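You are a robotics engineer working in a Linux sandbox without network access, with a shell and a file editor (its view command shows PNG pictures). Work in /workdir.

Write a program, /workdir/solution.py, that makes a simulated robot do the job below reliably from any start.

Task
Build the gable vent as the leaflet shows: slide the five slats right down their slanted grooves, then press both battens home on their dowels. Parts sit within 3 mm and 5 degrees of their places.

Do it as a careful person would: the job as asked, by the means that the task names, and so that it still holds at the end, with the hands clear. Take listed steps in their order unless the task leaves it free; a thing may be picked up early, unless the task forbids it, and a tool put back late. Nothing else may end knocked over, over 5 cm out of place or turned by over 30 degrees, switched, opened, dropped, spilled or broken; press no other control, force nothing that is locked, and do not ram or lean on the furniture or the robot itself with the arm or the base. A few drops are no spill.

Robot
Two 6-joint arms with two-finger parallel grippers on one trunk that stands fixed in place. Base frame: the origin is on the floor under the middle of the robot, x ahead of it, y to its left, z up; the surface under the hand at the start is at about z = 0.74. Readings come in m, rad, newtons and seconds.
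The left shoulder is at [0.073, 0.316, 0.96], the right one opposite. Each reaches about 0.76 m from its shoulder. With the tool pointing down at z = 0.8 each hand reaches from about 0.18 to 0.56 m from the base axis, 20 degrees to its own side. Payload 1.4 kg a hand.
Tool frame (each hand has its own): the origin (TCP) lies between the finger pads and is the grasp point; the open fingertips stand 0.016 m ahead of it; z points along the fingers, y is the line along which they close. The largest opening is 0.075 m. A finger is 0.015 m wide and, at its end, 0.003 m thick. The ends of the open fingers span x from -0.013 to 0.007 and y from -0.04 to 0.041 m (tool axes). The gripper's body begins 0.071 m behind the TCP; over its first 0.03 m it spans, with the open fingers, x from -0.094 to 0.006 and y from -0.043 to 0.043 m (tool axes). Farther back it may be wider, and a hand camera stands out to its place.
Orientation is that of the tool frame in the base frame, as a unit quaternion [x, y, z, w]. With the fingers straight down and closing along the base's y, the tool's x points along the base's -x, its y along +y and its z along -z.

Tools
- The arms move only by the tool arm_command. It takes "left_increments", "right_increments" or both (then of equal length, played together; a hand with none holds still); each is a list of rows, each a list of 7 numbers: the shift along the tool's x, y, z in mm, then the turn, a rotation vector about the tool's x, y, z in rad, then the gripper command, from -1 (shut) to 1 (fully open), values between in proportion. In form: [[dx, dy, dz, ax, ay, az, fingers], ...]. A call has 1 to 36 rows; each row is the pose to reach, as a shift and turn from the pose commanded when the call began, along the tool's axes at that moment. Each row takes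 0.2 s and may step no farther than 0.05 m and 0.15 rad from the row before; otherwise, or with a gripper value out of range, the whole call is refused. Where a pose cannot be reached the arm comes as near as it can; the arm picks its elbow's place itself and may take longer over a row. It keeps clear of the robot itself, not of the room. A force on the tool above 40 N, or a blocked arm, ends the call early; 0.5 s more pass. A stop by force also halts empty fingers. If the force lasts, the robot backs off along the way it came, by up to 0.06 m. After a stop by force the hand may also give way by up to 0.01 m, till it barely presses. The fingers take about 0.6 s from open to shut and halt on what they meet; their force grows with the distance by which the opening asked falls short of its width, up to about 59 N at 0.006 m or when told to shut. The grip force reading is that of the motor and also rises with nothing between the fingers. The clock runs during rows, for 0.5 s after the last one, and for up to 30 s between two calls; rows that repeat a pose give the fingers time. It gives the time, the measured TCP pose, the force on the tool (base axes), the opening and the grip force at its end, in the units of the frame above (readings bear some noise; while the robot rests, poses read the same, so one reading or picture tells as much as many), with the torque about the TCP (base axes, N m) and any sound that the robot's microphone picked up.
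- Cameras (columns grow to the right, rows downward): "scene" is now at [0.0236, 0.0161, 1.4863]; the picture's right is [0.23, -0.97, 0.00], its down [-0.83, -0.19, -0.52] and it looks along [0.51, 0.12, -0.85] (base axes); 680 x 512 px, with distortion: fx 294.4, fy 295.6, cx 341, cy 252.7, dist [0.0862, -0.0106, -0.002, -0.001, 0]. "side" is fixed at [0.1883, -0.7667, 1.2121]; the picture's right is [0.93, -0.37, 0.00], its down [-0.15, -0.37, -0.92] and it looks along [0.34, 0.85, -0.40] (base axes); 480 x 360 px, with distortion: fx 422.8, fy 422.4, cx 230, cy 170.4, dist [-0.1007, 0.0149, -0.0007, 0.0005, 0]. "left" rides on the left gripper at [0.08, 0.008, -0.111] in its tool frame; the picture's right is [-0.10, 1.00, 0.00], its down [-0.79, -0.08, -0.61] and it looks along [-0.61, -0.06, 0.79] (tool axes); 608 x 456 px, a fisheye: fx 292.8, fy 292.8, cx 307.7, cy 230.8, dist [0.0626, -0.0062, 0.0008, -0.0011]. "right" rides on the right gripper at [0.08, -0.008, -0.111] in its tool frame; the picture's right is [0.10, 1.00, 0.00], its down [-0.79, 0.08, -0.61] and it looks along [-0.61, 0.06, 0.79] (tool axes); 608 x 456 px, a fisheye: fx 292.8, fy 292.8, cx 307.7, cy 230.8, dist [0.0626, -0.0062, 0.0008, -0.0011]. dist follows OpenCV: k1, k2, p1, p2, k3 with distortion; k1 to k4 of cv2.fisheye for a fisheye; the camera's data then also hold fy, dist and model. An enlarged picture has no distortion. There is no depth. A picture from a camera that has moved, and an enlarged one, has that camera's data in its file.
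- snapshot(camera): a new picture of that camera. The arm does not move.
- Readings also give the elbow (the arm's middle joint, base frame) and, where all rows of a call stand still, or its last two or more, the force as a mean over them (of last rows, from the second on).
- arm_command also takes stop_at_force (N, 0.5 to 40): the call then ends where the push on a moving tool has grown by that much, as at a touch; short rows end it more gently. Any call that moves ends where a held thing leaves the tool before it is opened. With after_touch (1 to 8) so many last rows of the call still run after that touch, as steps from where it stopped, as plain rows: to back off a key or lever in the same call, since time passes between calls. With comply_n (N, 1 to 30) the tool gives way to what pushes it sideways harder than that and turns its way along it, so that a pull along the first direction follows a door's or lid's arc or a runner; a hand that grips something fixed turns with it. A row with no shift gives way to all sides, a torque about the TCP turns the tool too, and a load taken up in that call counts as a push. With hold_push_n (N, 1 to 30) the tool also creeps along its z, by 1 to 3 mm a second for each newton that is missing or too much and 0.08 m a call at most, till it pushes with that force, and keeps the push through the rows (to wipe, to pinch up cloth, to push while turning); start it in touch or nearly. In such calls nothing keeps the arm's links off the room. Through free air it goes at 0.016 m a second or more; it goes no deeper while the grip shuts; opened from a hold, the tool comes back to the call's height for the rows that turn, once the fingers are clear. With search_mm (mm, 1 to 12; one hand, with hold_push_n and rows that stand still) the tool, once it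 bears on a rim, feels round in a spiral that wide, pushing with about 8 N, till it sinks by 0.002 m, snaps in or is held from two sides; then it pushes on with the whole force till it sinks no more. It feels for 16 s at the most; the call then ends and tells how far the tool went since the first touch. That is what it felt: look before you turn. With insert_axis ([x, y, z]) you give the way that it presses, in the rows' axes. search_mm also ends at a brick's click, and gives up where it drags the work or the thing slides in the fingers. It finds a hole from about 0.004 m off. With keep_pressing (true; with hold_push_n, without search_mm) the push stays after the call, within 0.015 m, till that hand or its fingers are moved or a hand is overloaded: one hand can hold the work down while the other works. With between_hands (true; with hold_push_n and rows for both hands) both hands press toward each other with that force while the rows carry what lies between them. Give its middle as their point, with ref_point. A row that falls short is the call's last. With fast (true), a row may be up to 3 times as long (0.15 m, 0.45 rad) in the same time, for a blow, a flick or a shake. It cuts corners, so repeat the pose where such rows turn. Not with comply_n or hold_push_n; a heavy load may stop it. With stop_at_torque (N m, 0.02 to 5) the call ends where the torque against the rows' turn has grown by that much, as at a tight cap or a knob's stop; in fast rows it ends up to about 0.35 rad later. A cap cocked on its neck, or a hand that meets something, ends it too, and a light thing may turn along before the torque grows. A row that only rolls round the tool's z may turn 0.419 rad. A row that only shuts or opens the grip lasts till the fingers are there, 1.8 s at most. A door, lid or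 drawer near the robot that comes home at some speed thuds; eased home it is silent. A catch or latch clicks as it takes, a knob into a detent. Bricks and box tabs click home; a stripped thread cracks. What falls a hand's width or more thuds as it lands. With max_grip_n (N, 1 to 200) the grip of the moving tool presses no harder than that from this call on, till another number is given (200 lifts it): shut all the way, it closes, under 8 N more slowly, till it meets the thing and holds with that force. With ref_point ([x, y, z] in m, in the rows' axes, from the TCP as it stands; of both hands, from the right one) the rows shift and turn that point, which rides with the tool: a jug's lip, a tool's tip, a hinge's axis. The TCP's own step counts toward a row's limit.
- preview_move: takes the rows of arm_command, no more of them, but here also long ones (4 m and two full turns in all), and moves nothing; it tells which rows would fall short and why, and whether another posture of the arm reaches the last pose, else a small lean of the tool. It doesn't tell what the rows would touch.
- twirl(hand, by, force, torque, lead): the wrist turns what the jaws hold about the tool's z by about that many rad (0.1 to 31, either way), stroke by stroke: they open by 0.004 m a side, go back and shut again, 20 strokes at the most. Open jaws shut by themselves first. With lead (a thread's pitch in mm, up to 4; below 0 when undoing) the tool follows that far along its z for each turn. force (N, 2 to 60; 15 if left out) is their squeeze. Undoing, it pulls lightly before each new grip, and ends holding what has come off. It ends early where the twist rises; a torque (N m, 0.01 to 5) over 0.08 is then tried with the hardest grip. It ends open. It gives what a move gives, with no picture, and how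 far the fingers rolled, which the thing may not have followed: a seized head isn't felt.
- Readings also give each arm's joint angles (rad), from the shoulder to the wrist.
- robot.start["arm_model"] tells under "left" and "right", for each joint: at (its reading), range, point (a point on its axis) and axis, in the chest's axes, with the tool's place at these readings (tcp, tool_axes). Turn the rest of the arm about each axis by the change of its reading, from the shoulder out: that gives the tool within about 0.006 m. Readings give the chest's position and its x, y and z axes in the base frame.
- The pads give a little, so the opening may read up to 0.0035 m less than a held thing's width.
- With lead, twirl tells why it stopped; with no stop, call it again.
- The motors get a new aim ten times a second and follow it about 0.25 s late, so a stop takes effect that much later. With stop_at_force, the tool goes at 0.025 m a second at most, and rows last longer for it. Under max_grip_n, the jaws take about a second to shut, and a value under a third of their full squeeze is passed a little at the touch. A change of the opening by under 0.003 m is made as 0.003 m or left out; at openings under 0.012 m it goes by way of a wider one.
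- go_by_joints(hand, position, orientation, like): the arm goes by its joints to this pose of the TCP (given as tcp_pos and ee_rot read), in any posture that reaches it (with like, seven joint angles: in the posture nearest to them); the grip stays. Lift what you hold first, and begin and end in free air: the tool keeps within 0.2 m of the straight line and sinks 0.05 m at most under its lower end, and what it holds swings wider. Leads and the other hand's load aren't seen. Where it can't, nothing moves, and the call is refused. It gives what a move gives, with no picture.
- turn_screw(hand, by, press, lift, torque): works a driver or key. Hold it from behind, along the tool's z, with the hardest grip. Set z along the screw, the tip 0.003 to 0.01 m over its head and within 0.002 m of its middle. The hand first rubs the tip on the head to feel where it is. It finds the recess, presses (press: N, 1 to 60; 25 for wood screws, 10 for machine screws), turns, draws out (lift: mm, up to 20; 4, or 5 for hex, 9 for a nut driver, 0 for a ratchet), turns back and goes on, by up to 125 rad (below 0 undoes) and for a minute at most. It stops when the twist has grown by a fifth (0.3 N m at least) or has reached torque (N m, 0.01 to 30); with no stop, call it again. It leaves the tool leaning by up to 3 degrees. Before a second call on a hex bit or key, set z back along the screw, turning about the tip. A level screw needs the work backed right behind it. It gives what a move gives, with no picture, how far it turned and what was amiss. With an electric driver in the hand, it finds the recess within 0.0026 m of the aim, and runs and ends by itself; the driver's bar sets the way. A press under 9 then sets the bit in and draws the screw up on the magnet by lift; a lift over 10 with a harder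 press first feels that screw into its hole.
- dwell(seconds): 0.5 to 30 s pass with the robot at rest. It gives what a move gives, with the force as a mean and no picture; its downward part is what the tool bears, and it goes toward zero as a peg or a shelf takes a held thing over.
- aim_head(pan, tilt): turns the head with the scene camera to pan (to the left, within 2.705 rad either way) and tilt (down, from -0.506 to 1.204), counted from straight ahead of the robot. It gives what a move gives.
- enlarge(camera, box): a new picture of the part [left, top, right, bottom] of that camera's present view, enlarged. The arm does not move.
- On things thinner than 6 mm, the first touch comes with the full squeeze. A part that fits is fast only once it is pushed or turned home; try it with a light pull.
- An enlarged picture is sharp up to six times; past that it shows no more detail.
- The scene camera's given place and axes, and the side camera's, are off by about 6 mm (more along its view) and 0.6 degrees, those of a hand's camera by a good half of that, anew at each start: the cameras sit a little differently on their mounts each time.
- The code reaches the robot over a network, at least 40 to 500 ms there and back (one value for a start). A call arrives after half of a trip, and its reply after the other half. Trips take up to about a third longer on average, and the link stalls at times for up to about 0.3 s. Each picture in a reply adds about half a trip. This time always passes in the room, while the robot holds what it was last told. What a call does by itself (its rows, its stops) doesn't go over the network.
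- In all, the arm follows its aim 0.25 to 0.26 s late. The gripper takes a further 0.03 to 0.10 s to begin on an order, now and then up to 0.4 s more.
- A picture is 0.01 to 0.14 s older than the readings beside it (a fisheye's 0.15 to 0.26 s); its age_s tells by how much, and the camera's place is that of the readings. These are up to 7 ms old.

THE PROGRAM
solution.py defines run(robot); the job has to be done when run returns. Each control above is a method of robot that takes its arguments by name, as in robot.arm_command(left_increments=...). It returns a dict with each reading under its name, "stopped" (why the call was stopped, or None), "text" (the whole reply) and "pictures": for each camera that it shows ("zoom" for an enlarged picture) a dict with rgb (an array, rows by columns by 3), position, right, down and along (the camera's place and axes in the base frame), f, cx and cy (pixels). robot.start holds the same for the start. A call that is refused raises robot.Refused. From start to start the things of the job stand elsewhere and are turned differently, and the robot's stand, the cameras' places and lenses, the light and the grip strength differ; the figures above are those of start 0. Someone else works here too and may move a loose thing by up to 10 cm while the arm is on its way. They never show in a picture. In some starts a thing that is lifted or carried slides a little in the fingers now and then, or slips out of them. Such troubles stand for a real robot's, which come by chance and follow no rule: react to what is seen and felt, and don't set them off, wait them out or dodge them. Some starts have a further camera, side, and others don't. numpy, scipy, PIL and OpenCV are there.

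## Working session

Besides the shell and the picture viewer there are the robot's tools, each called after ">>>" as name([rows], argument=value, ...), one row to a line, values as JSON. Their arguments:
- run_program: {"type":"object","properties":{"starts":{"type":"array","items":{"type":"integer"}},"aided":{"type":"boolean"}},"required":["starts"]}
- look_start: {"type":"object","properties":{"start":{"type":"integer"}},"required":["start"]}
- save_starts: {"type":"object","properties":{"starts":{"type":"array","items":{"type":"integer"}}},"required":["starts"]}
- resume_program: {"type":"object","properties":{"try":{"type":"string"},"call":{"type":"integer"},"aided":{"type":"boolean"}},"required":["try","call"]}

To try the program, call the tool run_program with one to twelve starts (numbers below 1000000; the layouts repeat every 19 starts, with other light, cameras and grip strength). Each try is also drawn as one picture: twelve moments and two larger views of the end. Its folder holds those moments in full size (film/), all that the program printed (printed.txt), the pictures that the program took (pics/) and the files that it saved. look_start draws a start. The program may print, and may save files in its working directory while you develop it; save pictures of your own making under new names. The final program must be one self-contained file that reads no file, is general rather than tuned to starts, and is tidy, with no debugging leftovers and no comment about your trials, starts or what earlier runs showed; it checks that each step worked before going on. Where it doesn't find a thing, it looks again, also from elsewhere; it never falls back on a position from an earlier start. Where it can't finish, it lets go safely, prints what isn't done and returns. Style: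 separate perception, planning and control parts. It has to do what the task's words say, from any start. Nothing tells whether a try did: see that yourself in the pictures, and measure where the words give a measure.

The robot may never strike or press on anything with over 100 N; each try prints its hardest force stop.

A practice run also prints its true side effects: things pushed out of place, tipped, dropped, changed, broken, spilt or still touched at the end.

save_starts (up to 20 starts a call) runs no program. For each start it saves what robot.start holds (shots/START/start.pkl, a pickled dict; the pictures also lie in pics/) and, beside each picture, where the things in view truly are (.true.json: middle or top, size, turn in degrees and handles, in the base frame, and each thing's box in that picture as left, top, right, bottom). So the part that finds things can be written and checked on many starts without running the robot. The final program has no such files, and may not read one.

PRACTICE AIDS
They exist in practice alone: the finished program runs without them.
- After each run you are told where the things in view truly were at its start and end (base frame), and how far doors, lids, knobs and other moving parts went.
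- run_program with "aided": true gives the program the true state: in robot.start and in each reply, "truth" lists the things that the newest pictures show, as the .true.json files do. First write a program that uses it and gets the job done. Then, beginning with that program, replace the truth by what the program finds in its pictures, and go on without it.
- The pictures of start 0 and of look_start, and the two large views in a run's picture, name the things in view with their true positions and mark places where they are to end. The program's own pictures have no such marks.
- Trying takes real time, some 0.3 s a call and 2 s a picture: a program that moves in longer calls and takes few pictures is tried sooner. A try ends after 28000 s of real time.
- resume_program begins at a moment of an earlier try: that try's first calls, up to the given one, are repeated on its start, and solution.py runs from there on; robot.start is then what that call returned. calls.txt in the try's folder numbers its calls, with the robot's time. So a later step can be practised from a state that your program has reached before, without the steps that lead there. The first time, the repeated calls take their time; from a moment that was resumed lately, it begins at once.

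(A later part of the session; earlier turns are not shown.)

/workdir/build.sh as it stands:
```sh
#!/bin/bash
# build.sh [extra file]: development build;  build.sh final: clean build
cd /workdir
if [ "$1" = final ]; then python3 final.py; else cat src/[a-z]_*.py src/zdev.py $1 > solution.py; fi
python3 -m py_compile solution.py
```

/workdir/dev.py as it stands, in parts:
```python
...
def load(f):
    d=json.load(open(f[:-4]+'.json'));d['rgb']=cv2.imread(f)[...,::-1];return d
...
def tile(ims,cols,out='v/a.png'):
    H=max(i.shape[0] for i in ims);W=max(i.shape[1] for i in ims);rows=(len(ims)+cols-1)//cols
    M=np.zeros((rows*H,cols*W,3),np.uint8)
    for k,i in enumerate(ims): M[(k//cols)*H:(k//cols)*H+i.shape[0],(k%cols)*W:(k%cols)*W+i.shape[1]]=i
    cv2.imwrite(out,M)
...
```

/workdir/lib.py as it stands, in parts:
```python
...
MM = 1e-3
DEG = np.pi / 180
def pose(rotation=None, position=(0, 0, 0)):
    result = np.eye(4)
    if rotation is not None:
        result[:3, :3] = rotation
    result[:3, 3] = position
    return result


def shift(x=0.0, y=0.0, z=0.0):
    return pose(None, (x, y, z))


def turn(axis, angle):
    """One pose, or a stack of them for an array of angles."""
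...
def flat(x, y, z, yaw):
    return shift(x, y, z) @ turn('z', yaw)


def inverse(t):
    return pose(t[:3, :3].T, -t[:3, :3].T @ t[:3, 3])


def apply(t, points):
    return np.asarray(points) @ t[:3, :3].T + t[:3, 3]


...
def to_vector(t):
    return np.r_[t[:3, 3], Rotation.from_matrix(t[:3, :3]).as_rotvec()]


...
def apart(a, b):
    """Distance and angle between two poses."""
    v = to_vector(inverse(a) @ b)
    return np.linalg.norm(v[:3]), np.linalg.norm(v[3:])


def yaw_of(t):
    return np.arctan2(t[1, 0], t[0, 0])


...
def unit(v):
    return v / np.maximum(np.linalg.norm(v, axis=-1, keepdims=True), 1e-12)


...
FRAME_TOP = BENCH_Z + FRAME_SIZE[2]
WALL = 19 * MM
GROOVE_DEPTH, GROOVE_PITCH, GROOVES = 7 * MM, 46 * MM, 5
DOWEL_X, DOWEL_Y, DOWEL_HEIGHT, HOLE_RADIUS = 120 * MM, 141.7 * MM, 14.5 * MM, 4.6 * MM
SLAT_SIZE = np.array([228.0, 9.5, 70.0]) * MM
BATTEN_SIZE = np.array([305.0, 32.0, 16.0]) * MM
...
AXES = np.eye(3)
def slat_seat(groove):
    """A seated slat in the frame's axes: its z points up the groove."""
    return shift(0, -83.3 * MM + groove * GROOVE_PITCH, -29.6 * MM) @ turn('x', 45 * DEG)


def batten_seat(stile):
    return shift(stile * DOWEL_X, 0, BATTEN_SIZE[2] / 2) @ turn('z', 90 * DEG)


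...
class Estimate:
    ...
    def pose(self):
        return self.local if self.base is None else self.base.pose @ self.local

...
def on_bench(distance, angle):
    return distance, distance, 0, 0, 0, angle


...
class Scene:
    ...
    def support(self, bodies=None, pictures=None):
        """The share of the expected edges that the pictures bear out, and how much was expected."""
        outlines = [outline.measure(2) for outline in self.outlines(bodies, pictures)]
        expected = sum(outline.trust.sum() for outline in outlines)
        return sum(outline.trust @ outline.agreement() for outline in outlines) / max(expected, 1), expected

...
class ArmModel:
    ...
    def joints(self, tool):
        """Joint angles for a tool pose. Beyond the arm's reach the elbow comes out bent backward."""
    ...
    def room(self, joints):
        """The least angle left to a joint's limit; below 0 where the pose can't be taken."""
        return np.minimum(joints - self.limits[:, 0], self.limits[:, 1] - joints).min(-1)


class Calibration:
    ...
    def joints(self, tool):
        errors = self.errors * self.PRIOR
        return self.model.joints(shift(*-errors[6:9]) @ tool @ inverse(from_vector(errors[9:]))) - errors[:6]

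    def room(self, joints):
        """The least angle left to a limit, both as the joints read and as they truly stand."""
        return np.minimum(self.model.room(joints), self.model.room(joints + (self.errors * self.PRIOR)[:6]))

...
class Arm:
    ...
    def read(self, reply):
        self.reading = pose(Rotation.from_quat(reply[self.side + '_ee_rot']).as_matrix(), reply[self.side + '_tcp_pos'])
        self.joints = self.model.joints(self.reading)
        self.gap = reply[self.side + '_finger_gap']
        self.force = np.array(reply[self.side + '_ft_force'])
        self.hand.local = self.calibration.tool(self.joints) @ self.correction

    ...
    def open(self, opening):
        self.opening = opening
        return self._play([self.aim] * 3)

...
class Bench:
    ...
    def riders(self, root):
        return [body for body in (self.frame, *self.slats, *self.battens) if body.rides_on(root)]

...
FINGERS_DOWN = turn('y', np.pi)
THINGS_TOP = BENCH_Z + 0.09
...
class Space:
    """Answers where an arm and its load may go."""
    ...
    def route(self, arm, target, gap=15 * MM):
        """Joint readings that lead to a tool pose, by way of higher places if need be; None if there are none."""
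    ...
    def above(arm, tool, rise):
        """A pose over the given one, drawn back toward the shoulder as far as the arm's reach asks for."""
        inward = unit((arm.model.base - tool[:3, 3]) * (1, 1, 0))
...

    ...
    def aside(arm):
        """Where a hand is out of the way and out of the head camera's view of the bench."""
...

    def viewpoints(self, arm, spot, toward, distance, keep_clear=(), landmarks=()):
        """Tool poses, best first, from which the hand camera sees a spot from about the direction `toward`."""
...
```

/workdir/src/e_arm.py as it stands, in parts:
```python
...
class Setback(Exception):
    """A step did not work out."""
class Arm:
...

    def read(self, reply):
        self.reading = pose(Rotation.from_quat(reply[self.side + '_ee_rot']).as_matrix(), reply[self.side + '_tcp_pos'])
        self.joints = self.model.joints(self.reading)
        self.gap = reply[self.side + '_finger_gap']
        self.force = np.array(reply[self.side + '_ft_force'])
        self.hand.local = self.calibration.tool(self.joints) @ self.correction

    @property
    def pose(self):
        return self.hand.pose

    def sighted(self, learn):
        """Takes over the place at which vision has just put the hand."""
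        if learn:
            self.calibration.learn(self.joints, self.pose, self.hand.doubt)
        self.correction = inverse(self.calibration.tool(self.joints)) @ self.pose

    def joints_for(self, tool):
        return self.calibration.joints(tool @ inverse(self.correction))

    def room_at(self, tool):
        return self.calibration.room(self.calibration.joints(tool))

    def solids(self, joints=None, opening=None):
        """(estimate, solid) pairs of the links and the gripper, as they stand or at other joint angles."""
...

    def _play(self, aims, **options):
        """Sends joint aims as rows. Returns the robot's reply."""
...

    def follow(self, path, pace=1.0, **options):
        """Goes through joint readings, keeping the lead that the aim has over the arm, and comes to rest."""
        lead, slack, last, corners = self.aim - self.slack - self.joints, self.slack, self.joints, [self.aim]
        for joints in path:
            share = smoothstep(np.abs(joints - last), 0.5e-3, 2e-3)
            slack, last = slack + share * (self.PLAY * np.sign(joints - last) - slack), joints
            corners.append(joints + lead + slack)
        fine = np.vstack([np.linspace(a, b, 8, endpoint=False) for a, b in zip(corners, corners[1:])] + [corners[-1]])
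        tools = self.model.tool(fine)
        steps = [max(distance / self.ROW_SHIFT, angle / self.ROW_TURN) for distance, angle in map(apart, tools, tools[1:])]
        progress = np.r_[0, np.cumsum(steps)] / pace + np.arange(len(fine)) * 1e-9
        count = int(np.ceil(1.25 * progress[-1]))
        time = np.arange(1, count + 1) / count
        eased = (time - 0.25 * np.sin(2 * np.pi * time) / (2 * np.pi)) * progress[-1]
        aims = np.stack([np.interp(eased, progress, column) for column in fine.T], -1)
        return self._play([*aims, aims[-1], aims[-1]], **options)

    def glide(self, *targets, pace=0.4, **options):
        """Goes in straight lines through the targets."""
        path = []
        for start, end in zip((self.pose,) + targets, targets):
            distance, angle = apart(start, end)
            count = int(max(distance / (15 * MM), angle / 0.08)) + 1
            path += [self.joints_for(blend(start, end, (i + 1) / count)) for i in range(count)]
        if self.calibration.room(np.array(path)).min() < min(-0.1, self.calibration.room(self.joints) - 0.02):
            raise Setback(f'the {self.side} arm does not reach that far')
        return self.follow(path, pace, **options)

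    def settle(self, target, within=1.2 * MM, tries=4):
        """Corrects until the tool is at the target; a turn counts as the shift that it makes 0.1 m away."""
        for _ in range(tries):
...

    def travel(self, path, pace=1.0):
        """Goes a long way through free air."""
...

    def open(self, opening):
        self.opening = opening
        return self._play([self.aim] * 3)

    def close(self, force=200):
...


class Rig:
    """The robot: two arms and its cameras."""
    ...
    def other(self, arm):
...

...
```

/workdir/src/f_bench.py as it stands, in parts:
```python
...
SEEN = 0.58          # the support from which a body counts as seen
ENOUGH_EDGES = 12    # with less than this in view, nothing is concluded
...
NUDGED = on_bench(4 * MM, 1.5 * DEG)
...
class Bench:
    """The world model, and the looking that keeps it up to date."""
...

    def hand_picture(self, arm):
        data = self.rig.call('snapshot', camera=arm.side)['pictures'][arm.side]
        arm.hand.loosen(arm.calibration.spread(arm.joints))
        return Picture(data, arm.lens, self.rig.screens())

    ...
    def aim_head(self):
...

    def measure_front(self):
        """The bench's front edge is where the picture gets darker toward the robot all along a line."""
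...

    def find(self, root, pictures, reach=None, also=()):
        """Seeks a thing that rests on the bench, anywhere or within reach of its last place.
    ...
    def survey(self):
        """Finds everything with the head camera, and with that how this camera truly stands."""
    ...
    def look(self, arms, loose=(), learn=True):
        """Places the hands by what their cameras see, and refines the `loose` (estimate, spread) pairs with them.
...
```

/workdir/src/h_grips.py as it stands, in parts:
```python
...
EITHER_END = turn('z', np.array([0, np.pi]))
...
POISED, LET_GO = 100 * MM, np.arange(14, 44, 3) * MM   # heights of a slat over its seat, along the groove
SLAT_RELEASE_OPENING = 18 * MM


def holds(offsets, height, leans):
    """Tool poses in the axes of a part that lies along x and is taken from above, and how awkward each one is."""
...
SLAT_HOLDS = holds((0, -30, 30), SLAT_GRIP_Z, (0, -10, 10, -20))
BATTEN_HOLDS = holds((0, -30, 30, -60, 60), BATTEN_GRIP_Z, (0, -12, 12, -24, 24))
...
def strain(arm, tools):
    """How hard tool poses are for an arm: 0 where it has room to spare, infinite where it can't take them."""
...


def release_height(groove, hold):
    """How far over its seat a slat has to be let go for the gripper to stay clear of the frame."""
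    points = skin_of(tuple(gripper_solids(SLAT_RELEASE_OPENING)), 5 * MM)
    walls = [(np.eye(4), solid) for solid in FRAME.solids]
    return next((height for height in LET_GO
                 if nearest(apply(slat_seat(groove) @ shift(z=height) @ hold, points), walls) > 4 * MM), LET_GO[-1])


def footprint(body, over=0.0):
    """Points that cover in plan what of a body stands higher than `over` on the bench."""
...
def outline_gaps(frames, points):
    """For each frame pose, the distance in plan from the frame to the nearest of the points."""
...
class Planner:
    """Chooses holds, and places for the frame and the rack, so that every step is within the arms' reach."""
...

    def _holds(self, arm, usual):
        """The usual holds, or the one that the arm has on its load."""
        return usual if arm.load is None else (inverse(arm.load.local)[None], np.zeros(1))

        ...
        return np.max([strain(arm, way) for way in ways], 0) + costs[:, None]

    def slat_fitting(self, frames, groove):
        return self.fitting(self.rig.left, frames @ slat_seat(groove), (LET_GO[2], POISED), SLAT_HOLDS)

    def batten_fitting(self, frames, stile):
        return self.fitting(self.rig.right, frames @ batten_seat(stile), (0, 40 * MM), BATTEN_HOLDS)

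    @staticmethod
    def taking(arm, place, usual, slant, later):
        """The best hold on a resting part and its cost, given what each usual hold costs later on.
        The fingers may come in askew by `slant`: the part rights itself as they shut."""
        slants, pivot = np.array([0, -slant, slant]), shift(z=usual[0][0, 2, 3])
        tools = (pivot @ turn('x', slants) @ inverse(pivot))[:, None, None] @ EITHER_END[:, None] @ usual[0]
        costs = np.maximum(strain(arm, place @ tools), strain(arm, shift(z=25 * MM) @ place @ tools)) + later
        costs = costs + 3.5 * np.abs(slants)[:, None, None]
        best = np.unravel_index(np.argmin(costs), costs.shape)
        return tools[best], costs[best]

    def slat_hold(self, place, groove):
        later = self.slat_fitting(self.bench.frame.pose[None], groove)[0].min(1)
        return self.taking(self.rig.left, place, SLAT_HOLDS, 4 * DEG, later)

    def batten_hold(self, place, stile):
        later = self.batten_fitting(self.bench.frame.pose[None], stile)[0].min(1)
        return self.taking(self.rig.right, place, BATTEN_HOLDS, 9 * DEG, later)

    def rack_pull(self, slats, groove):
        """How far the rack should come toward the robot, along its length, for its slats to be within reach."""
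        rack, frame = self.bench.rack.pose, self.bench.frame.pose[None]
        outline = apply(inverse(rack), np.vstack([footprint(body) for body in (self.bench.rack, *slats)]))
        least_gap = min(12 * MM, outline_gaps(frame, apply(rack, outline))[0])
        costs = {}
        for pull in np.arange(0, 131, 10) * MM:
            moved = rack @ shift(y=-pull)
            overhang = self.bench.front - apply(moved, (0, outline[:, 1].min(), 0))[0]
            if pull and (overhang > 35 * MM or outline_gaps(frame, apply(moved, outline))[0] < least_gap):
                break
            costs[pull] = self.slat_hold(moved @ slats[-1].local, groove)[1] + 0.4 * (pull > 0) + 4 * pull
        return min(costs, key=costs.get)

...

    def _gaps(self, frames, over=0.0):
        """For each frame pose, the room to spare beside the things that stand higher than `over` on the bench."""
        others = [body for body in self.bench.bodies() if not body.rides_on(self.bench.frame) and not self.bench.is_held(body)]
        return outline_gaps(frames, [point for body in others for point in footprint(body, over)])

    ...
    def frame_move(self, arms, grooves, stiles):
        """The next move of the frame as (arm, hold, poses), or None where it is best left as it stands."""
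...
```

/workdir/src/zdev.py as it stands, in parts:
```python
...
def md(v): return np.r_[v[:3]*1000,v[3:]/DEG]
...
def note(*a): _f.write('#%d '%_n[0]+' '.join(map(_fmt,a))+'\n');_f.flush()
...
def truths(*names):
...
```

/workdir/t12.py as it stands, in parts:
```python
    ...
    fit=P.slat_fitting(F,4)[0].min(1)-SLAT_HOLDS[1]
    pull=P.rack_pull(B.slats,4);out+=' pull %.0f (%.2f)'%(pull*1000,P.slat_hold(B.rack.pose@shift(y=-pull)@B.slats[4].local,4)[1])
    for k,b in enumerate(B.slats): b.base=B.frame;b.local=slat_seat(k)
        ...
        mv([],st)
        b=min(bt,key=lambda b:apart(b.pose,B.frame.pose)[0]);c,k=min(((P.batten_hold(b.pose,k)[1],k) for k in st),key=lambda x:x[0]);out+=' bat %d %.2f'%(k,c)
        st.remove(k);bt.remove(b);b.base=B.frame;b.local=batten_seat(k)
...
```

```bash
cd /workdir; python3 - <<'E'
p='src/h_grips.py';s=open(p).read()
a=s.index("    @staticmethod\n    def taking(");b=s.index("    def rack_pull(")
s=s[:a]+'''    @staticmethod
    def taking(arm, place, usual, slant):
        """The ways to take a resting part with each usual hold, and their costs.
        The fingers may come in askew by `slant`: the part rights itself as they shut."""
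        slants, pivot = np.repeat([0, -slant, slant], 2), shift(z=usual[0][0, 2, 3])
        tools = (pivot @ turn('x', slants) @ np.tile(EITHER_END, (3, 1, 1)) @ inverse(pivot))[:, None] @ usual[0]
        costs = np.maximum(strain(arm, place @ tools), strain(arm, shift(z=25 * MM) @ place @ tools))
        return tools, costs + 3.5 * np.abs(slants)[:, None]

    def slat_hold(self, place, groove):
        """The best hold on a slat that stands in the rack, and its cost."""
        tools, costs = self.taking(self.rig.left, place, SLAT_HOLDS, SLAT_SLANT)
        return cheapest(tools, costs + self.slat_fitting(self.bench.frame.pose[None], groove)[0].min(1))

    def batten_hold(self, batten, stile):
        tools, costs = self.taking(self.rig.right, batten.pose, BATTEN_HOLDS, BATTEN_SLANT)
        return cheapest(tools, costs + self.batten_fitting(self.bench.frame.pose[None], stile)[0].min(1))

'''+s[b:]
a=s.index("    @staticmethod\n    def finger_room");b=s.index("    def _gaps(")
s=s[:a]+'''    def batten_costs(self, frames, stiles):
        """What it costs to take a batten and put it on a stile: a list of (batten, stile, cost for each frame pose).
        The other batten's cost on the other stile is included."""
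        arm, costs = self.rig.right, {}
        battens = [batten for batten in self.bench.battens if batten.base is not self.bench.frame]
        sides = [(x * MM, side * BATTEN_SIZE[1] / 2, 0) for x in (-30, 0, 30) for side in (-1, 1)]
        for batten, stile in itertools.product(battens, stiles):
            if batten is arm.load:
                costs[batten, stile] = self.batten_fitting(frames, stile).min((1, 2))
                continue
            taking = self.taking(arm, batten.pose, BATTEN_HOLDS, BATTEN_SLANT)[1].min(0)
            cost = (self.batten_fitting(frames, stile, fresh=True).min(2) + taking).min(1)
            costs[batten, stile] = np.where(outline_gaps(frames, apply(batten.pose, sides)) > FINGER_ROOM, cost, np.inf)
        return [(batten, stile, cost + sum(np.minimum(later, self.OUT_OF_REACH) for (b, s), later in costs.items()
                                           if b is not batten and s != stile))
                for (batten, stile), cost in costs.items() if arm.load in (None, batten)]

    def next_batten(self, stiles):
        """The batten to fit next, and its stile. Taking the nearer one first makes room for the frame."""
        frame = self.bench.frame.pose
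        return min(self.batten_costs(frame[None], stiles), key=lambda c: c[2][0] + 3 * apart(c[0].pose, frame)[0])[:2]

    def service(self, frames, grooves, stiles):
        """The cost of the remaining work for each frame pose; infinite where not even its next part can be done."""
        battens = np.min([cost for *_, cost in self.batten_costs(frames, stiles)], 0) / 2
        if not grooves:
            return battens
        slats = np.max([self.slat_fitting(frames, groove).min((1, 2)) for groove in {grooves[0], grooves[-1]}], 0)
        return slats + np.minimum(battens, self.OUT_OF_REACH)

'''+s[b:]
a=s.index("    def _holds(");b=s.index("    @staticmethod\n    def taking(")
s=s[:a]+'''    @staticmethod
    def fitting(arm, seats, heights, usual, fresh):
        """The cost of bringing a part to each seat: seats x holds x the part's two ways round.
        Unless a fresh part is meant, the hold that the arm has on its load is the only one."""
        tools, costs = usual if fresh or arm.load is None else (inverse(arm.load.local)[None], np.zeros(1))
        ways = [seats[:, None, None] @ (shift(z=height) @ EITHER_END @ tools[:, None]) for height in heights]
        return np.max([strain(arm, way) for way in ways], 0) + costs[:, None]

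    def slat_fitting(self, frames, groove):
        return self.fitting(self.rig.left, frames @ slat_seat(groove), (LET_GO[2], POISED), SLAT_HOLDS, False)

    def batten_fitting(self, frames, stile, fresh=False):
        return self.fitting(self.rig.right, frames @ batten_seat(stile), (0, 40 * MM), BATTEN_HOLDS, fresh)

'''+s[b:]
s=s.replace("SLAT_RELEASE_OPENING = 18 * MM\n","SLAT_RELEASE_OPENING = 18 * MM\nSLAT_SLANT, BATTEN_SLANT = 4 * DEG, 9 * DEG\nFINGER_ROOM = 26 * MM\n")
s=s.replace('''def release_height(''','''def cheapest(tools, costs):
    best = np.unravel_index(np.argmin(costs), costs.shape)
    return tools[best], costs[best]


def release_height(''')
open(p,'w').write(s)
p='t12.py';s=open(p).read()
s=s.replace("b=min(bt,key=lambda b:apart(b.pose,B.frame.pose)[0]);c,k=min(((P.batten_hold(b.pose,k)[1],k) for k in st),key=lambda x:x[0])","b,k=P.next_batten(st);c=P.batten_hold(b,k)[1]")
open(p,'w').write(s)
E
python3 t12.py
```

```text
0 front 0.276 (522,93,804|-77) ->l[-118    0](480,70,844|-60) slat 0.00 0.00 pull 70 (0.00) bat -1 1.02 bat 1 0.55 2s
1 front 0.276 (495,-68,804|-82) slat 0.17 0.00 pull 110 (0.17) bat -1 0.70 bat 1 0.20 1s
2 front 0.276 (506,-95,804|-89) ->r[118   0](460,-80,844|-90) slat 0.00 0.00 pull 110 (0.00) bat 1 0.00 bat -1 0.40 1s
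3 front 0.276 (499,30,804|-11) ->r[   0 -143](480,30,844|-60) slat 0.00 0.17 pull 60 (0.17) bat -1 0.70 bat 1 0.40 1s
4 front 0.288 (538,-12,804|-88) ->l[   0 -143](480,-30,844|-80) slat 0.00 0.00 pull 60 (0.00) bat -1 0.70 bat 1 0.20 0s
5 front 0.276 (485,8,804|-97) ->r[118   0](460,-50,844|-80) slat 0.00 0.00 pull 60 (0.03) bat 1 0.20 bat -1 0.40 1s
6 front 0.228 (425,9,804|80) ->l[  0 143](400,10,844|170) slat 0.00 0.00 pull 120 (0.00) bat -1 0.70 bat 1 0.00 1s
7 front 0.280 (522,113,804|-96) slat 0.00 0.00 pull 80 (0.58) bat 1 0.64 ->l[   0 -143](460,-50,804|-90) bat -1 0.70 1s
8 front 0.330 (576,-21,804|6) ->r[-118  -40](500,-80,844|-90) slat 0.17 0.00 pull 80 (0.17) bat -1 0.74 bat 1 0.20 1s
9 front 0.334 (554,-67,804|-68) ->r[   0 -143](500,-90,844|-90) slat 0.18 0.00 pull 70 (0.42) bat -1 0.70 bat 1 0.20 1s
10 front 0.276 (514,29,804|78) ->l[  0 143](420,40,844|-180) slat 0.00 0.00 pull 0 (0.25) bat 1 0.00 ->r[  0 143](420,-150,804|-180) bat -1 0.46 3s
11 front 0.296 (504,-128,804|-81) ->r[   0 -143](460,-80,844|-90) slat 0.00 0.00 pull 110 (0.04) bat 1 0.00 bat -1 0.40 1s
12 front 0.274 (527,-114,804|84) ->r[-118    0](420,-100,844|180) slat 0.00 0.00 pull 0 (inf) bat 1 0.20 ->l[   0 -143](420,-90,804|180) bat -1 1.06 1s
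13 front 0.286 (463,14,804|-84) slat 0.00 0.00 pull 90 (0.00) bat 1 0.20 bat -1 1.72 0s
14 front 0.284 (512,85,804|-88) slat 0.00 0.00 pull 50 (0.00) bat 1 0.40 ->l[   0 -143](460,-80,804|-90) bat -1 0.40 1s
15 front 0.338 (557,-111,804|77) ->r[  0 143](540,-110,844|110) ->r[  0 143](480,-100,844|-180) slat 0.17 0.00 pull 50 (0.41) bat 1 0.20 ->r[  0 143](520,-140,804|160) bat -1 2.62 2s
16 front 0.284 (497,42,804|14) ->r[-118  -40](480,20,844|-70) slat 0.00 0.00 pull 90 (0.00) bat -1 1.00 bat 1 0.40 1s
17 front 0.270 (472,26,804|-175) slat 0.00 0.00 pull 110 (0.00) bat 1 0.00 ->r[  0 143](420,-120,804|-180) bat -1 0.76 1s
18 front 0.286 (475,58,804|-84) slat 0.00 0.00 pull 40 (0.00) bat 1 0.20 ->r[   0 -143](480,-130,804|-80) bat -1 0.20 2s
```

```bash
cd /workdir; python3 - <<'E'
p='src/h_grips.py';s=open(p).read()
a=s.index("    def rack_pull(");b=s.index("    def batten_costs(")
s=s[:a]+'''    def _pulls(self, frames):
        """For each pull of the rack toward the robot: the pose of its farthest slat, and which frame poses allow it."""
        rack, slats = self.bench.rack.pose, self.bench.riders(self.bench.rack)
        outline = apply(inverse(rack), np.vstack([footprint(body) for body in (self.bench.rack, *slats)]))
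        allowed = np.ones(len(frames), bool)
        least_gap = np.minimum(12 * MM, outline_gaps(frames, apply(rack, outline)))
        for pull in np.arange(0, 131, 10) * MM:
            moved = rack @ shift(y=-pull)
            if pull:
                on_bench_yet = apply(moved, (0, outline[:, 1].min(), 0))[0] > self.bench.front - 35 * MM
                allowed = allowed & on_bench_yet & (outline_gaps(frames, apply(moved, outline)) >= least_gap)
            yield pull, moved @ slats[-1].local, allowed

    def rack_pull(self, groove):
        """How far the rack should come toward the robot, along its length, for its slats to be within reach."""
        costs = {pull: self.slat_hold(place, groove)[1] + 0.4 * (pull > 0) + 4 * pull
                 for pull, place, allowed in self._pulls(self.bench.frame.pose[None]) if allowed[0]}
        return min(costs, key=costs.get)

    def slat_supply(self, frames):
        """For each frame pose, the cost of getting at the farthest slat in the rack."""
        cost = np.full(len(frames), np.inf)
        for _, place, allowed in self._pulls(frames):
            taking = (self.taking(self.rig.left, place, SLAT_HOLDS, SLAT_SLANT)[1] + SLAT_HOLDS[1]).min()
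            cost = np.where(allowed, np.minimum(cost, taking), cost)
            if taking == 0:
                break
        return cost

'''+s[b:]
s=s.replace("        return slats + np.minimum(battens, self.OUT_OF_REACH)","""        if self.rig.left.load is None and self.bench.riders(self.bench.rack):
            slats = slats + self.slat_supply(frames)
        return slats + np.minimum(battens, self.OUT_OF_REACH)""")
open(p,'w').write(s)
p='t12.py';s=open(p).read()
s=s.replace("P.rack_pull(B.slats,4)","P.rack_pull(4)")
open(p,'w').write(s)
E
python3 t12.py | cut -c1-170
```

```text
0 front 0.276 (522,93,804|-77) ->l[   0 -143](480,70,844|-60) slat 0.00 0.00 pull 70 (0.00) bat -1 1.02 bat 1 0.55 3s
1 front 0.276 (495,-68,804|-82) slat 0.17 0.00 pull 110 (0.17) bat -1 0.70 bat 1 0.20 1s
2 front 0.276 (506,-95,804|-89) ->r[   0 -143](460,-80,844|-90) slat 0.00 0.00 pull 110 (0.00) bat 1 0.00 bat -1 0.40 1s
3 front 0.276 (499,30,804|-11) ->r[   0 -143](480,30,844|-60) slat 0.00 0.17 pull 60 (0.17) bat -1 0.70 bat 1 0.40 1s
4 front 0.288 (538,-12,804|-88) ->l[   0 -143](480,-30,844|-80) slat 0.00 0.00 pull 60 (0.00) bat -1 0.70 bat 1 0.20 0s
5 front 0.276 (485,8,804|-97) ->r[118   0](460,-50,844|-80) slat 0.00 0.00 pull 60 (0.03) bat 1 0.20 bat -1 0.40 1s
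6 front 0.228 (425,9,804|80) ->l[  0 143](400,10,844|170) slat 0.00 0.00 pull 120 (0.00) bat -1 0.70 bat 1 0.00 1s
7 front 0.280 (522,113,804|-96) ->l[   0 -143](480,90,844|-100) slat 0.00 0.00 pull 120 (0.00) bat 1 0.20 ->l[   0 -143](460,-50,804|-90) bat -1 0.70 2s
8 front 0.330 (576,-21,804|6) ->r[-118  -40](500,-80,844|-90) slat 0.17 0.00 pull 80 (0.17) bat -1 0.74 bat 1 0.20 1s
9 front 0.334 (554,-67,804|-68) ->r[   0 -143](500,-90,844|-90) slat 0.18 0.00 pull 70 (0.42) bat -1 0.70 bat 1 0.20 1s
10 front 0.276 (514,29,804|78) ->l[  0 143](460,20,844|10) ->r[   0 -143](480,20,844|-60) slat 0.00 0.17 pull 0 (0.49) bat -1 0.70 bat 1 0.40 3s
11 front 0.296 (504,-128,804|-81) ->r[   0 -143](460,-80,844|-90) slat 0.00 0.00 pull 110 (0.04) bat 1 0.00 bat -1 0.40 1s
12 front 0.274 (527,-114,804|84) ->r[-118    0](420,-110,844|180) slat 0.00 0.00 pull 90 (0.00) bat 1 0.20 ->l[   0 -143](420,-90,804|180) bat -1 1.06 1s
13 front 0.286 (463,14,804|-84) slat 0.00 0.00 pull 90 (0.00) bat 1 0.20 bat -1 1.72 0s
14 front 0.284 (512,85,804|-88) slat 0.00 0.00 pull 50 (0.00) bat 1 0.40 ->l[   0 -143](460,-80,804|-90) bat -1 0.40 1s
15 front 0.338 (557,-111,804|77) ->r[  0 143](540,-110,844|110) ->r[  0 143](480,-100,844|-180) slat 0.17 0.00 pull 50 (0.41) bat 1 0.20 ->r[  0 143](520,-140,804|160) ba
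16 front 0.284 (497,42,804|14) ->r[-118  -40](480,20,844|-70) slat 0.00 0.00 pull 90 (0.00) bat -1 1.00 bat 1 0.40 1s
17 front 0.270 (472,26,804|-175) slat 0.00 0.00 pull 110 (0.00) bat 1 0.00 ->r[  0 143](420,-120,804|-180) bat -1 0.76 1s
18 front 0.286 (475,58,804|-84) slat 0.00 0.00 pull 40 (0.00) bat 1 0.20 ->r[   0 -143](480,-130,804|-80) bat -1 0.20 2s
```

```bash
cd /workdir; cat > src/i_skills.py <<'E'


# =============================================================================
# Control: taking, carrying and fitting the parts
# =============================================================================

IN_HAND = (3 * MM, 0.5 * MM, 3 * MM, 0.7 * DEG, 2 * DEG, 0.4 * DEG)
IN_SLOT = (2 * MM, 1.5 * MM, 0, 3 * DEG, 0, 0.4 * DEG)
IN_GROOVE = (1 * MM, 0.7 * MM, 8 * MM, 1 * DEG, 2.5 * DEG, 0.3 * DEG)
ON_DOWELS = (1.5 * MM, 1.5 * MM, 4 * MM, 2 * DEG, 1.5 * DEG, 0.5 * DEG)


def ends(part, seat, half_length):
    """Where the two ends of a part lie from their places in a seat, in the seat's axes."""
    offsets = np.array([(half_length, 0, 0), (-half_length, 0, 0)])
    local = inverse(seat) @ part.pose
    return apply(local, offsets * np.sign(local[0, 0])) - offsets


def slat_entry(side, outward, height, roll, across=-2.2 * MM):
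    """A slat's pose in its seat's axes, given by the lower corner of the end that goes in first."""
    return (shift(side * outward, across, height) @ turn('y', side * roll)
            @ shift(-side * SLAT_SIZE[0] / 2, 0, SLAT_SIZE[2] / 2))


class Skills:
    """The single steps of the job. Each one checks its result and raises Setback if that isn't right."""

    def __init__(self, rig, bench, space):
        self.rig, self.bench, self.space = rig, bench, space

    def go(self, arm, target):
        path = self.space.route(arm, target)
        if path is None:
            self.step_aside(self.rig.other(arm))
            path = self.space.route(arm, target)
        if path is None:
            raise Setback(f'the {arm.side} arm finds no free way')
        arm.travel(path)

    def step_aside(self, arm):
        path = self.space.route(arm, self.space.aside(arm))
        if path is not None and apart(arm.pose, self.space.aside(arm))[0] > 0.03:
            arm.travel(path)

    def withdraw(self, arm):
        """Draws a hand that is down among the parts back along its fingers."""
        depth = THINGS_TOP + 30 * MM - arm.pose[2, 3]
        if depth > 0:
            arm.glide(self.space.above(arm, arm.pose @ shift(z=-min(depth, 40 * MM)), max(depth - 30 * MM, 0)))

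    def look_from(self, arm, spot, toward, distance=0.27, keep_clear=(), landmarks=()):
        """Takes a hand camera to where it sees a spot well."""
        for target in itertools.islice(self.space.viewpoints(arm, spot, toward, distance, keep_clear, landmarks), 6):
            path = self.space.route(arm, target)
            if path is not None:
                return arm.travel(path)
        raise Setback(f'the {arm.side} camera finds no place to look from')

    def observe(self, worker, tools, spot, toward, landmarks):
        """Brings the other hand's camera to watch a hand that is going to work at the given tool poses."""
        observer = self.rig.other(worker)
        keep_clear = [(estimate.pose, solid) for tool in tools for estimate, solid in worker.solids(worker.calibration.joints(tool))]
        self.look_from(observer, spot, toward, keep_clear=keep_clear, landmarks=landmarks)
        self.bench.inspect([observer], self.bench.frame)

    def reach_for(self, arm, part, hold, opening, loose=()):
        """Puts the open fingers round a resting part."""
        root = part.base or part
        arm.opening = opening
        self.go(arm, self.space.above(arm, part.pose @ hold, 60 * MM))
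        self.bench.inspect([arm], root, [(root, NUDGED)])
        arm.glide(part.pose @ hold @ shift(z=-30 * MM), part.pose @ hold @ shift(z=-6 * MM))
        self.bench.inspect([arm], root, loose)
        arm.settle(part.pose @ hold, within=1.8 * MM)

    def grip(self, arm, width):
        arm.close()
        if not width - 8 * MM < arm.gap < width + 3 * MM or arm.gap < 4 * MM:
            arm.open(width + 24 * MM)
            raise Setback(f'the {arm.side} hand missed its grip')

    def take(self, arm, part, hold, size, rise, loose=()):
        """Takes a slat or a batten and lifts it."""
        self.reach_for(arm, part, hold, size[1] + 22 * MM, loose)
        self.grip(arm, size[1])
        tool = inverse(part.pose) @ arm.pose
        end = EITHER_END[int(tool[1, 1] < 0)]
        x, _, z = apply(end, tool[:3, 3])
        fingers = (end @ tool)[:3, 2]
        self.bench.take_up(arm, part, end @ shift(x, 0, z) @ turn('y', np.arctan2(-fingers[0], -fingers[2])) @ FINGERS_DOWN)
        lifted = shift(z=30 * MM) @ arm.pose
        arm.glide(lifted, self.space.above(arm, lifted, rise - 30 * MM))
        arm.check_load()

    def slide_rack(self, slat, hold, distance):
        """Slides the rack along its length by a slat that stands in it. Returns how far it has gone."""
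        arm, rack = self.rig.left, self.bench.rack
        self.reach_for(arm, slat, hold, SLAT_SIZE[1] + 22 * MM, [(slat, IN_SLOT)])
        self.grip(arm, SLAT_SIZE[1])
        start, grip = rack.pose, inverse(rack.pose) @ arm.pose
        goal = start @ shift(y=distance) @ grip
        arm.glide(goal, pace=0.25)
        arm.settle(goal, within=4 * MM, tries=2)
        rack.local = start @ shift(y=(inverse(start) @ arm.pose)[1, 3] - grip[1, 3])
        arm.open(SLAT_SIZE[1] + 22 * MM)
        self.withdraw(arm)
        self.bench.inspect([arm], rack, [(rack, on_bench(6 * MM, 2 * DEG))], again=False)
        return (inverse(start) @ rack.pose)[1, 3]

    def move_frame(self, arm, hold, way):
        """Takes the frame by a wall and lifts or slides it along the given poses."""
        frame = self.bench.frame
        self.step_aside(self.rig.other(arm))
        self.reach_for(arm, frame, hold, WALL + 18 * MM)
        self.grip(arm, WALL)
        rest = arm.lead
        self.bench.take_up(arm, frame, inverse(frame.pose) @ arm.pose)
        try:
            if way[0][2, 3] > FRAME_TOP:
                arm.glide(way[0] @ hold, pace=0.25)
                arm.settle(way[0] @ hold, within=4 * MM, tries=3)
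            arm.glide(*(place @ hold for place in way[1:]), pace=0.4)
            arm.settle(way[-1] @ hold, within=4 * MM, tries=2)
            note('carried', frame); truths('frame')
        finally:
            down = flat(*frame.pose[:2, 3], FRAME_TOP, yaw_of(frame.pose))
            arm.glide(down @ hold, pace=0.2, lead=rest)
            self.bench.put_down(arm, None, flat(*frame.pose[:2, 3], FRAME_TOP, yaw_of(frame.pose)))
            arm.open(WALL + 18 * MM)
        self.withdraw(arm)
        self.bench.inspect([arm], frame, [(frame, on_bench(8 * MM, 3 * DEG))], again=False)

    def align(self, worker, seat, pose_in_seat, within):
        """Brings the held part to a pose in a seat of the frame, by sight of both hand cameras."""
        part, frame = worker.load, self.bench.frame
        for _ in range(4):
            worker.settle(frame.pose @ seat @ pose_in_seat @ inverse(part.local), within)
            self.bench.inspect(self.rig.arms, frame, [(part, IN_HAND)])
            miss = ends(part, frame.pose @ seat @ pose_in_seat, 0.12)
            note('align', (miss / MM).ravel())
            if np.abs(miss * (1, 1, 0.6)).max() < 1.4 * within:
                return

    def insert_slat(self, groove, end):
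        """Slides the held slat down its grooves. One end goes in first and shows the other its way."""
        arm, frame, seat = self.rig.left, self.bench.frame, slat_seat(groove)
        slat = arm.load

        def tool(in_seat):
            return frame.pose @ seat @ in_seat @ end @ inverse(slat.local)

        release = release_height(groove, end @ inverse(slat.local))
        side = np.sign(apply(inverse(frame.pose), self.rig.right.model.base)[0])
        mouths = apply(frame.pose @ seat, [(x, 4 * MM, 50 * MM) for x in (-0.11, 0.11)])
        self.observe(arm, [tool(shift(z=height)) for height in (release, POISED + 25 * MM)], mouths.mean(0),
                     frame.pose[:3, :3] @ (0.5 * side, 0.45, 1), mouths)
        self.go(arm, tool(shift(z=POISED + 25 * MM)))
        self.bench.inspect(self.rig.arms, frame, [(slat, IN_HAND)])
        self.align(arm, seat, slat_entry(side, 110.5 * MM, 58 * MM, 5 * DEG) @ end, 1.1 * MM)
        arm.glide(*(tool(slat_entry(side, *step)) for step in (
            (110.5 * MM, 36 * MM, 5 * DEG), (116 * MM, 36 * MM, 5 * DEG),
            (115.5 * MM, 30 * MM, 2 * DEG), (114 * MM, 18 * MM, 0, 0))), pace=0.12)
        self.bench.inspect(self.rig.arms, frame, [(slat, IN_HAND)])
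        places = ends(slat, frame.pose @ seat, SLAT_SIZE[0] / 2)
        note('entered', (places / MM).ravel())
        if np.any(np.abs(places) > np.array([2.5, 3.5, 65]) * MM):
            arm.glide(tool(shift(z=POISED + 10 * MM)), pace=0.25)
            raise Setback('the slat did not find its grooves')
        arm.glide(tool(shift(z=release)), pace=0.2)
        self.bench.put_down(arm, frame, seat)
        arm.open(SLAT_RELEASE_OPENING)
        arm.glide(arm.pose @ shift(z=-60 * MM))

    def slat_depths(self, slat, groove):
        """How far the ends of a slat stand over their seat."""
        frame = self.bench.frame
        self.bench.inspect(self.rig.arms, frame, [(slat, IN_GROOVE)])
        return ends(slat, frame.pose @ slat_seat(groove), SLAT_SIZE[0] / 2)[:, 2]

    def place_batten(self, stile, end):
        """Sets the held batten on its dowels and presses it down."""
        arm, frame, seat = self.rig.right, self.bench.frame, batten_seat(stile)
        batten = arm.load

        def tool(height):
            return frame.pose @ seat @ shift(z=height) @ end @ inverse(batten.local)

        holes = apply(frame.pose @ seat, [(x, 0, 30 * MM) for x in (-DOWEL_Y, DOWEL_Y)])
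        outward = unit((self.rig.left.model.base - holes.mean(0)) * (1, 1, 0))
        self.observe(arm, [tool(0), tool(45 * MM)], holes.mean(0), 0.6 * outward + AXES[2], holes)
        self.go(arm, tool(45 * MM))
        self.bench.inspect(self.rig.arms, frame, [(batten, IN_HAND)])
        self.align(arm, seat, shift(z=DOWEL_HEIGHT + 5 * MM) @ end, 0.8 * MM)
        arm.glide(tool(1 * MM), pace=0.1)
        self.bench.inspect(self.rig.arms, frame, [(batten, IN_HAND)])
        places = ends(batten, frame.pose @ seat, DOWEL_Y)
        note('entered', (places / MM).ravel()); truths('batten')
        if places[:, 2].max() > DOWEL_HEIGHT - 4 * MM:
            arm.glide(tool(30 * MM), pace=0.25)
            raise Setback('the batten did not find its dowels')
        arm.press(-AXES[2], 28)
        self.bench.put_down(arm, frame, seat)
        arm.open(BATTEN_SIZE[1] + 16 * MM)
        self.withdraw(arm)

    def batten_heights(self, batten, stile):
        frame = self.bench.frame
        self.bench.inspect(self.rig.arms, frame, [(batten, ON_DOWELS)])
        return ends(batten, frame.pose @ batten_seat(stile), DOWEL_Y)[:, 2]
E
cat > src/j_job.py <<'E'


# =============================================================================
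# The job
# =============================================================================

class Job:
    """Keeps track of what is left to do and picks the next step from the state of things."""

    SETBACKS = 14

    def __init__(self, robot):
        self.rig = Rig(robot)
        self.bench = Bench(self.rig)
        self.space = Space(self.bench)
        self.planner = Planner(self.space)
        self.skills = Skills(self.rig, self.bench, self.space)
        self.grooves = list(reversed(range(GROOVES)))   # the empty ones, in the leaflet's order
        self.stiles = [-1, 1]
        self.rack_shift = 0.0

    def prepare(self):
        for arm in self.rig.arms:
            arm.travel([arm.calibration.joints(self.space.aside(arm))])
        self.bench.aim_head()
        self.bench.measure_front()
        self.bench.survey()
        note('front', self.bench.front, self.bench.found); truths('frame', 'rack', 'batten')

    def calibrate(self):
        """Lets each hand camera see the parts from a few places, which shows how its arm truly stands."""
        bench = self.bench
        for arm, things in ((self.rig.left, [bench.frame, bench.rack]), (self.rig.right, [bench.frame, bench.battens[0]])):
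            for thing in things:
                self.skills.look_from(arm, thing.pose[:3, 3], unit(arm.model.base - thing.pose[:3, 3]) * 0.7 + AXES[2], 0.33)
                bench.inspect([arm], thing, again=False)

    def step(self):
        free = [arm for arm in self.rig.arms if arm.load is None]
        move = self.planner.frame_move(free, self.grooves, self.stiles)
        if move is not None:
            self.skills.move_frame(*move)
            note('frame', self.bench.frame); truths('frame')
        elif self.grooves:
            self.fit_slat(self.grooves[0]) if self.rig.left.load else self.fetch_slat(self.grooves[0])
        else:
            batten, stile = self.planner.next_batten(self.stiles)
            self.fit_batten(stile) if self.rig.right.load else self.fetch_batten(batten, stile)

    def fetch_slat(self, groove):
        slats = self.bench.riders(self.bench.rack)
        if len(slats) == 1 and self.rack_shift < -25 * MM:
            distance = -self.rack_shift
        else:
            distance = -self.planner.rack_pull(groove)
        if distance:
            handle, hold = self.planner.rack_handle(distance)
            self.rack_shift += self.skills.slide_rack(handle, hold, distance)
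            note('rack', distance, self.rack_shift, self.bench.rack); truths('rack')
            return
        hold, cost = self.planner.slat_hold(slats[-1].pose, groove)
        note('take slat', cost, md(to_vector(hold)))
        self.skills.take(self.rig.left, slats[-1], hold, SLAT_SIZE, 95 * MM, [(slats[-1], IN_SLOT)])

    def fit_slat(self, groove):
        slat = self.rig.left.load
        end, _ = cheapest(EITHER_END, self.planner.slat_fitting(self.bench.frame.pose[None], groove)[0, 0])
        self.skills.insert_slat(groove, end)
        self.grooves.remove(groove)
        note('seated', groove, self.skills.slat_depths(slat, groove) / MM); seated(groove)

    def fetch_batten(self, batten, stile):
        hold, cost = self.planner.batten_hold(batten, stile)
        note('take batten', cost, md(to_vector(hold)))
        self.skills.take(self.rig.right, batten, hold, BATTEN_SIZE, 100 * MM)

    def fit_batten(self, stile):
        batten = self.rig.right.load
        end, _ = cheapest(EITHER_END, self.planner.batten_fitting(self.bench.frame.pose[None], stile)[0, 0])
        self.skills.place_batten(stile, end)
        self.stiles.remove(stile)
        note('pressed', stile, self.skills.batten_heights(batten, stile) / MM); truths('batten')

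    def recover(self):
        for arm in self.rig.arms:
            self.skills.withdraw(arm)

    def do(self):
        self.prepare()
        self.calibrate()
        setbacks = 0
        while self.stiles and setbacks < 4:
            try:
                self.step()
            except Setback as setback:
                note('SETBACK', setback)
                setbacks += 1
                self.recover()
        for arm in self.rig.arms:
            self.skills.step_aside(arm)


def run(robot):
    Job(robot).do()
E
python3 - <<'E'
p='/workdir/src/h_grips.py';s=open(p).read()
s=s.replace('''    def slat_supply(''','''    def rack_handle(self, distance):
        """The slat by which the rack is best slid that far, and the hold on it."""
        arm, slid = self.rig.left, self.bench.rack.pose @ shift(y=distance)
        options = []
        for slat in self.bench.riders(self.bench.rack):
            tools, costs = self.taking(arm, slat.pose, SLAT_HOLDS, SLAT_SLANT)
            costs = np.maximum(costs, strain(arm, slid @ slat.local @ tools)) + 2 * SLAT_HOLDS[1]
            options.append((slat, *cheapest(tools, costs - 0.5 * slat.local[1, 3] * np.sign(-distance) * 0.2)))
        return min(options, key=lambda option: option[2] + abs(option[0].local[1, 3]))[:2]

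    def slat_supply(''').replace(" - 0.5 * slat.local[1, 3] * np.sign(-distance) * 0.2","")
open(p,'w').write(s)
p='/workdir/src/e_arm.py';s=open(p).read()
s=s.replace('''    def follow(self, path, pace=1.0, **options):
        """Goes through joint readings, keeping the lead that the aim has over the arm, and comes to rest."""
        lead, slack, last, corners = self.aim - self.slack - self.joints, self.slack, self.joints, [self.aim]
''','''    @property
    def lead(self):
        """How far the aim lies beyond the joints, to make up for weight and other loads."""
        return self.aim - self.slack - self.joints

    def follow(self, path, pace=1.0, lead=None, **options):
        """Goes through joint readings, keeping the present lead unless another is given, and comes to rest."""
        lead, slack, last, corners = self.lead if lead is None else lead, self.slack, self.joints, [self.aim]
''')
s=s.replace('''            raise Setback(f'the {self.side} arm does not reach that far')
        return self.follow(path, pace, **options)''','''            raise Setback(f'the {self.side} arm does not reach that far')
        reply = self.follow(path, pace, **options)
        note('    glide', self.side[0], len(path), md(to_vector(inverse(targets[-1]) @ self.pose)), self.force, 'room %.2f' % self.calibration.room(self.joints))
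        return reply''')
s=s.replace('''    def open(self, opening):''','''    def press(self, direction, force):
        """Pushes that way with a force for a few seconds."""
        axis = self.reading[:3, :3].T @ direction
        return self._play([self.aim] * 20, hold_push_n=force, insert_axis=axis.tolist())

    def check_load(self):
        if self.load is not None and self.gap < self.held_gap - 3 * MM:
            raise Setback(f'the {self.side} hand has lost its load')

    def open(self, opening):''')
open(p,'w').write(s)
p='/workdir/src/f_bench.py';s=open(p).read()
s=s.replace('''    def hand_picture(self, arm):''','''    def take_up(self, arm, part, hold):
        """Notes that a hand has a part, with the tool at `hold` in the part's axes."""
        self.found = [root for root in self.found if root is not part]
        part.base, part.local = arm.hand, inverse(hold)
        arm.load, arm.held_gap = part, arm.gap

    def put_down(self, arm, base, local):
        part, arm.load = arm.load, None
        part.base, part.local = base, local
        if base is None:
            self.found.append(part)

    def hand_picture(self, arm):''')
s=s.replace('''    @staticmethod
    def bears_out(''','''    def inspect(self, arms, root, loose=(), again=True):
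        """Looks at a thing that is worked on. If it isn't where it was, it is sought; and then the step has to be
        begun `again`, unless that is waived."""
        scene = self.look(arms, loose)
        share, expected = scene.support(self.riders(root))
        if expected > ENOUGH_EDGES and share < SEEN and not (self.find(root, scene.pictures, 0.13) and not again):
            raise Setback('a thing is not where it was')

    @staticmethod
    def bears_out(''')
open(p,'w').write(s)
p='/workdir/src/zdev.py';s=open(p).read()
s+='''def seated(k):
    fr=[t for t in _T[0] if t['name']=='vent frame']
    if not fr: return
    F=flat(*fr[0]['centre'][:2],FRAME_TOP,fr[0]['yaw']*DEG)@slat_seat(k)
    c=[(apply(inverse(F),t['centre'])*1000,t['tilt']) for t in _T[0] if t['name']=='cedar slat']
    if c: note('   truth seat',*min(c,key=lambda x:np.linalg.norm(x[0])))
'''
open(p,'w').write(s)
E
./build.sh && echo ok
```

```text
ok
```

>>> run_program(starts=[1], aided=true)

```text
start 1: the program ran to its end; ended at 207 s after 104 calls; force stops 0; side effects: vent slat3 is still touched; picture: runs/015_start1/film.png
truly, at the start (base frame, m): vent frame middle [0.495, -0.068, 0.779], turned -82.0 degrees; cedar slat middle [0.443, 0.23, 0.787], turned -68.0 degrees; cedar slat middle [0.494, 0.251, 0.787], turned -68.0 degrees; cedar slat middle [0.545, 0.272, 0.787], turned -68.0 degrees; cedar slat middle [0.596, 0.293, 0.787], turned -68.0 degrees; cedar slat middle [0.647, 0.314, 0.787], turned -68.0 degrees; cedar batten middle [0.503, -0.286, 0.748], turned 81.0 degrees; cedar batten middle [0.498, -0.423, 0.748], turned -79.0 degrees; slat rack middle [0.545, 0.272, 0.757], turned -68.0 degrees
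truly, at the end (base frame, m): vent frame middle [0.495, -0.068, 0.779], turned -82.0 degrees; cedar slat middle [0.345, 0.191, 0.787], turned -68.0 degrees; cedar slat middle [0.396, 0.211, 0.787], turned -68.0 degrees; cedar slat middle [0.245, 0.527, 0.97], turned 0.0 degrees; cedar slat middle [0.549, -0.059, 0.774], turned -82.0 degrees; cedar slat middle [0.594, -0.053, 0.774], turned -82.0 degrees; cedar batten middle [0.503, -0.286, 0.748], turned 81.0 degrees; cedar batten middle [0.498, -0.423, 0.748], turned -79.0 degrees; slat rack middle [0.447, 0.232, 0.757], turned -68.0 degrees
```

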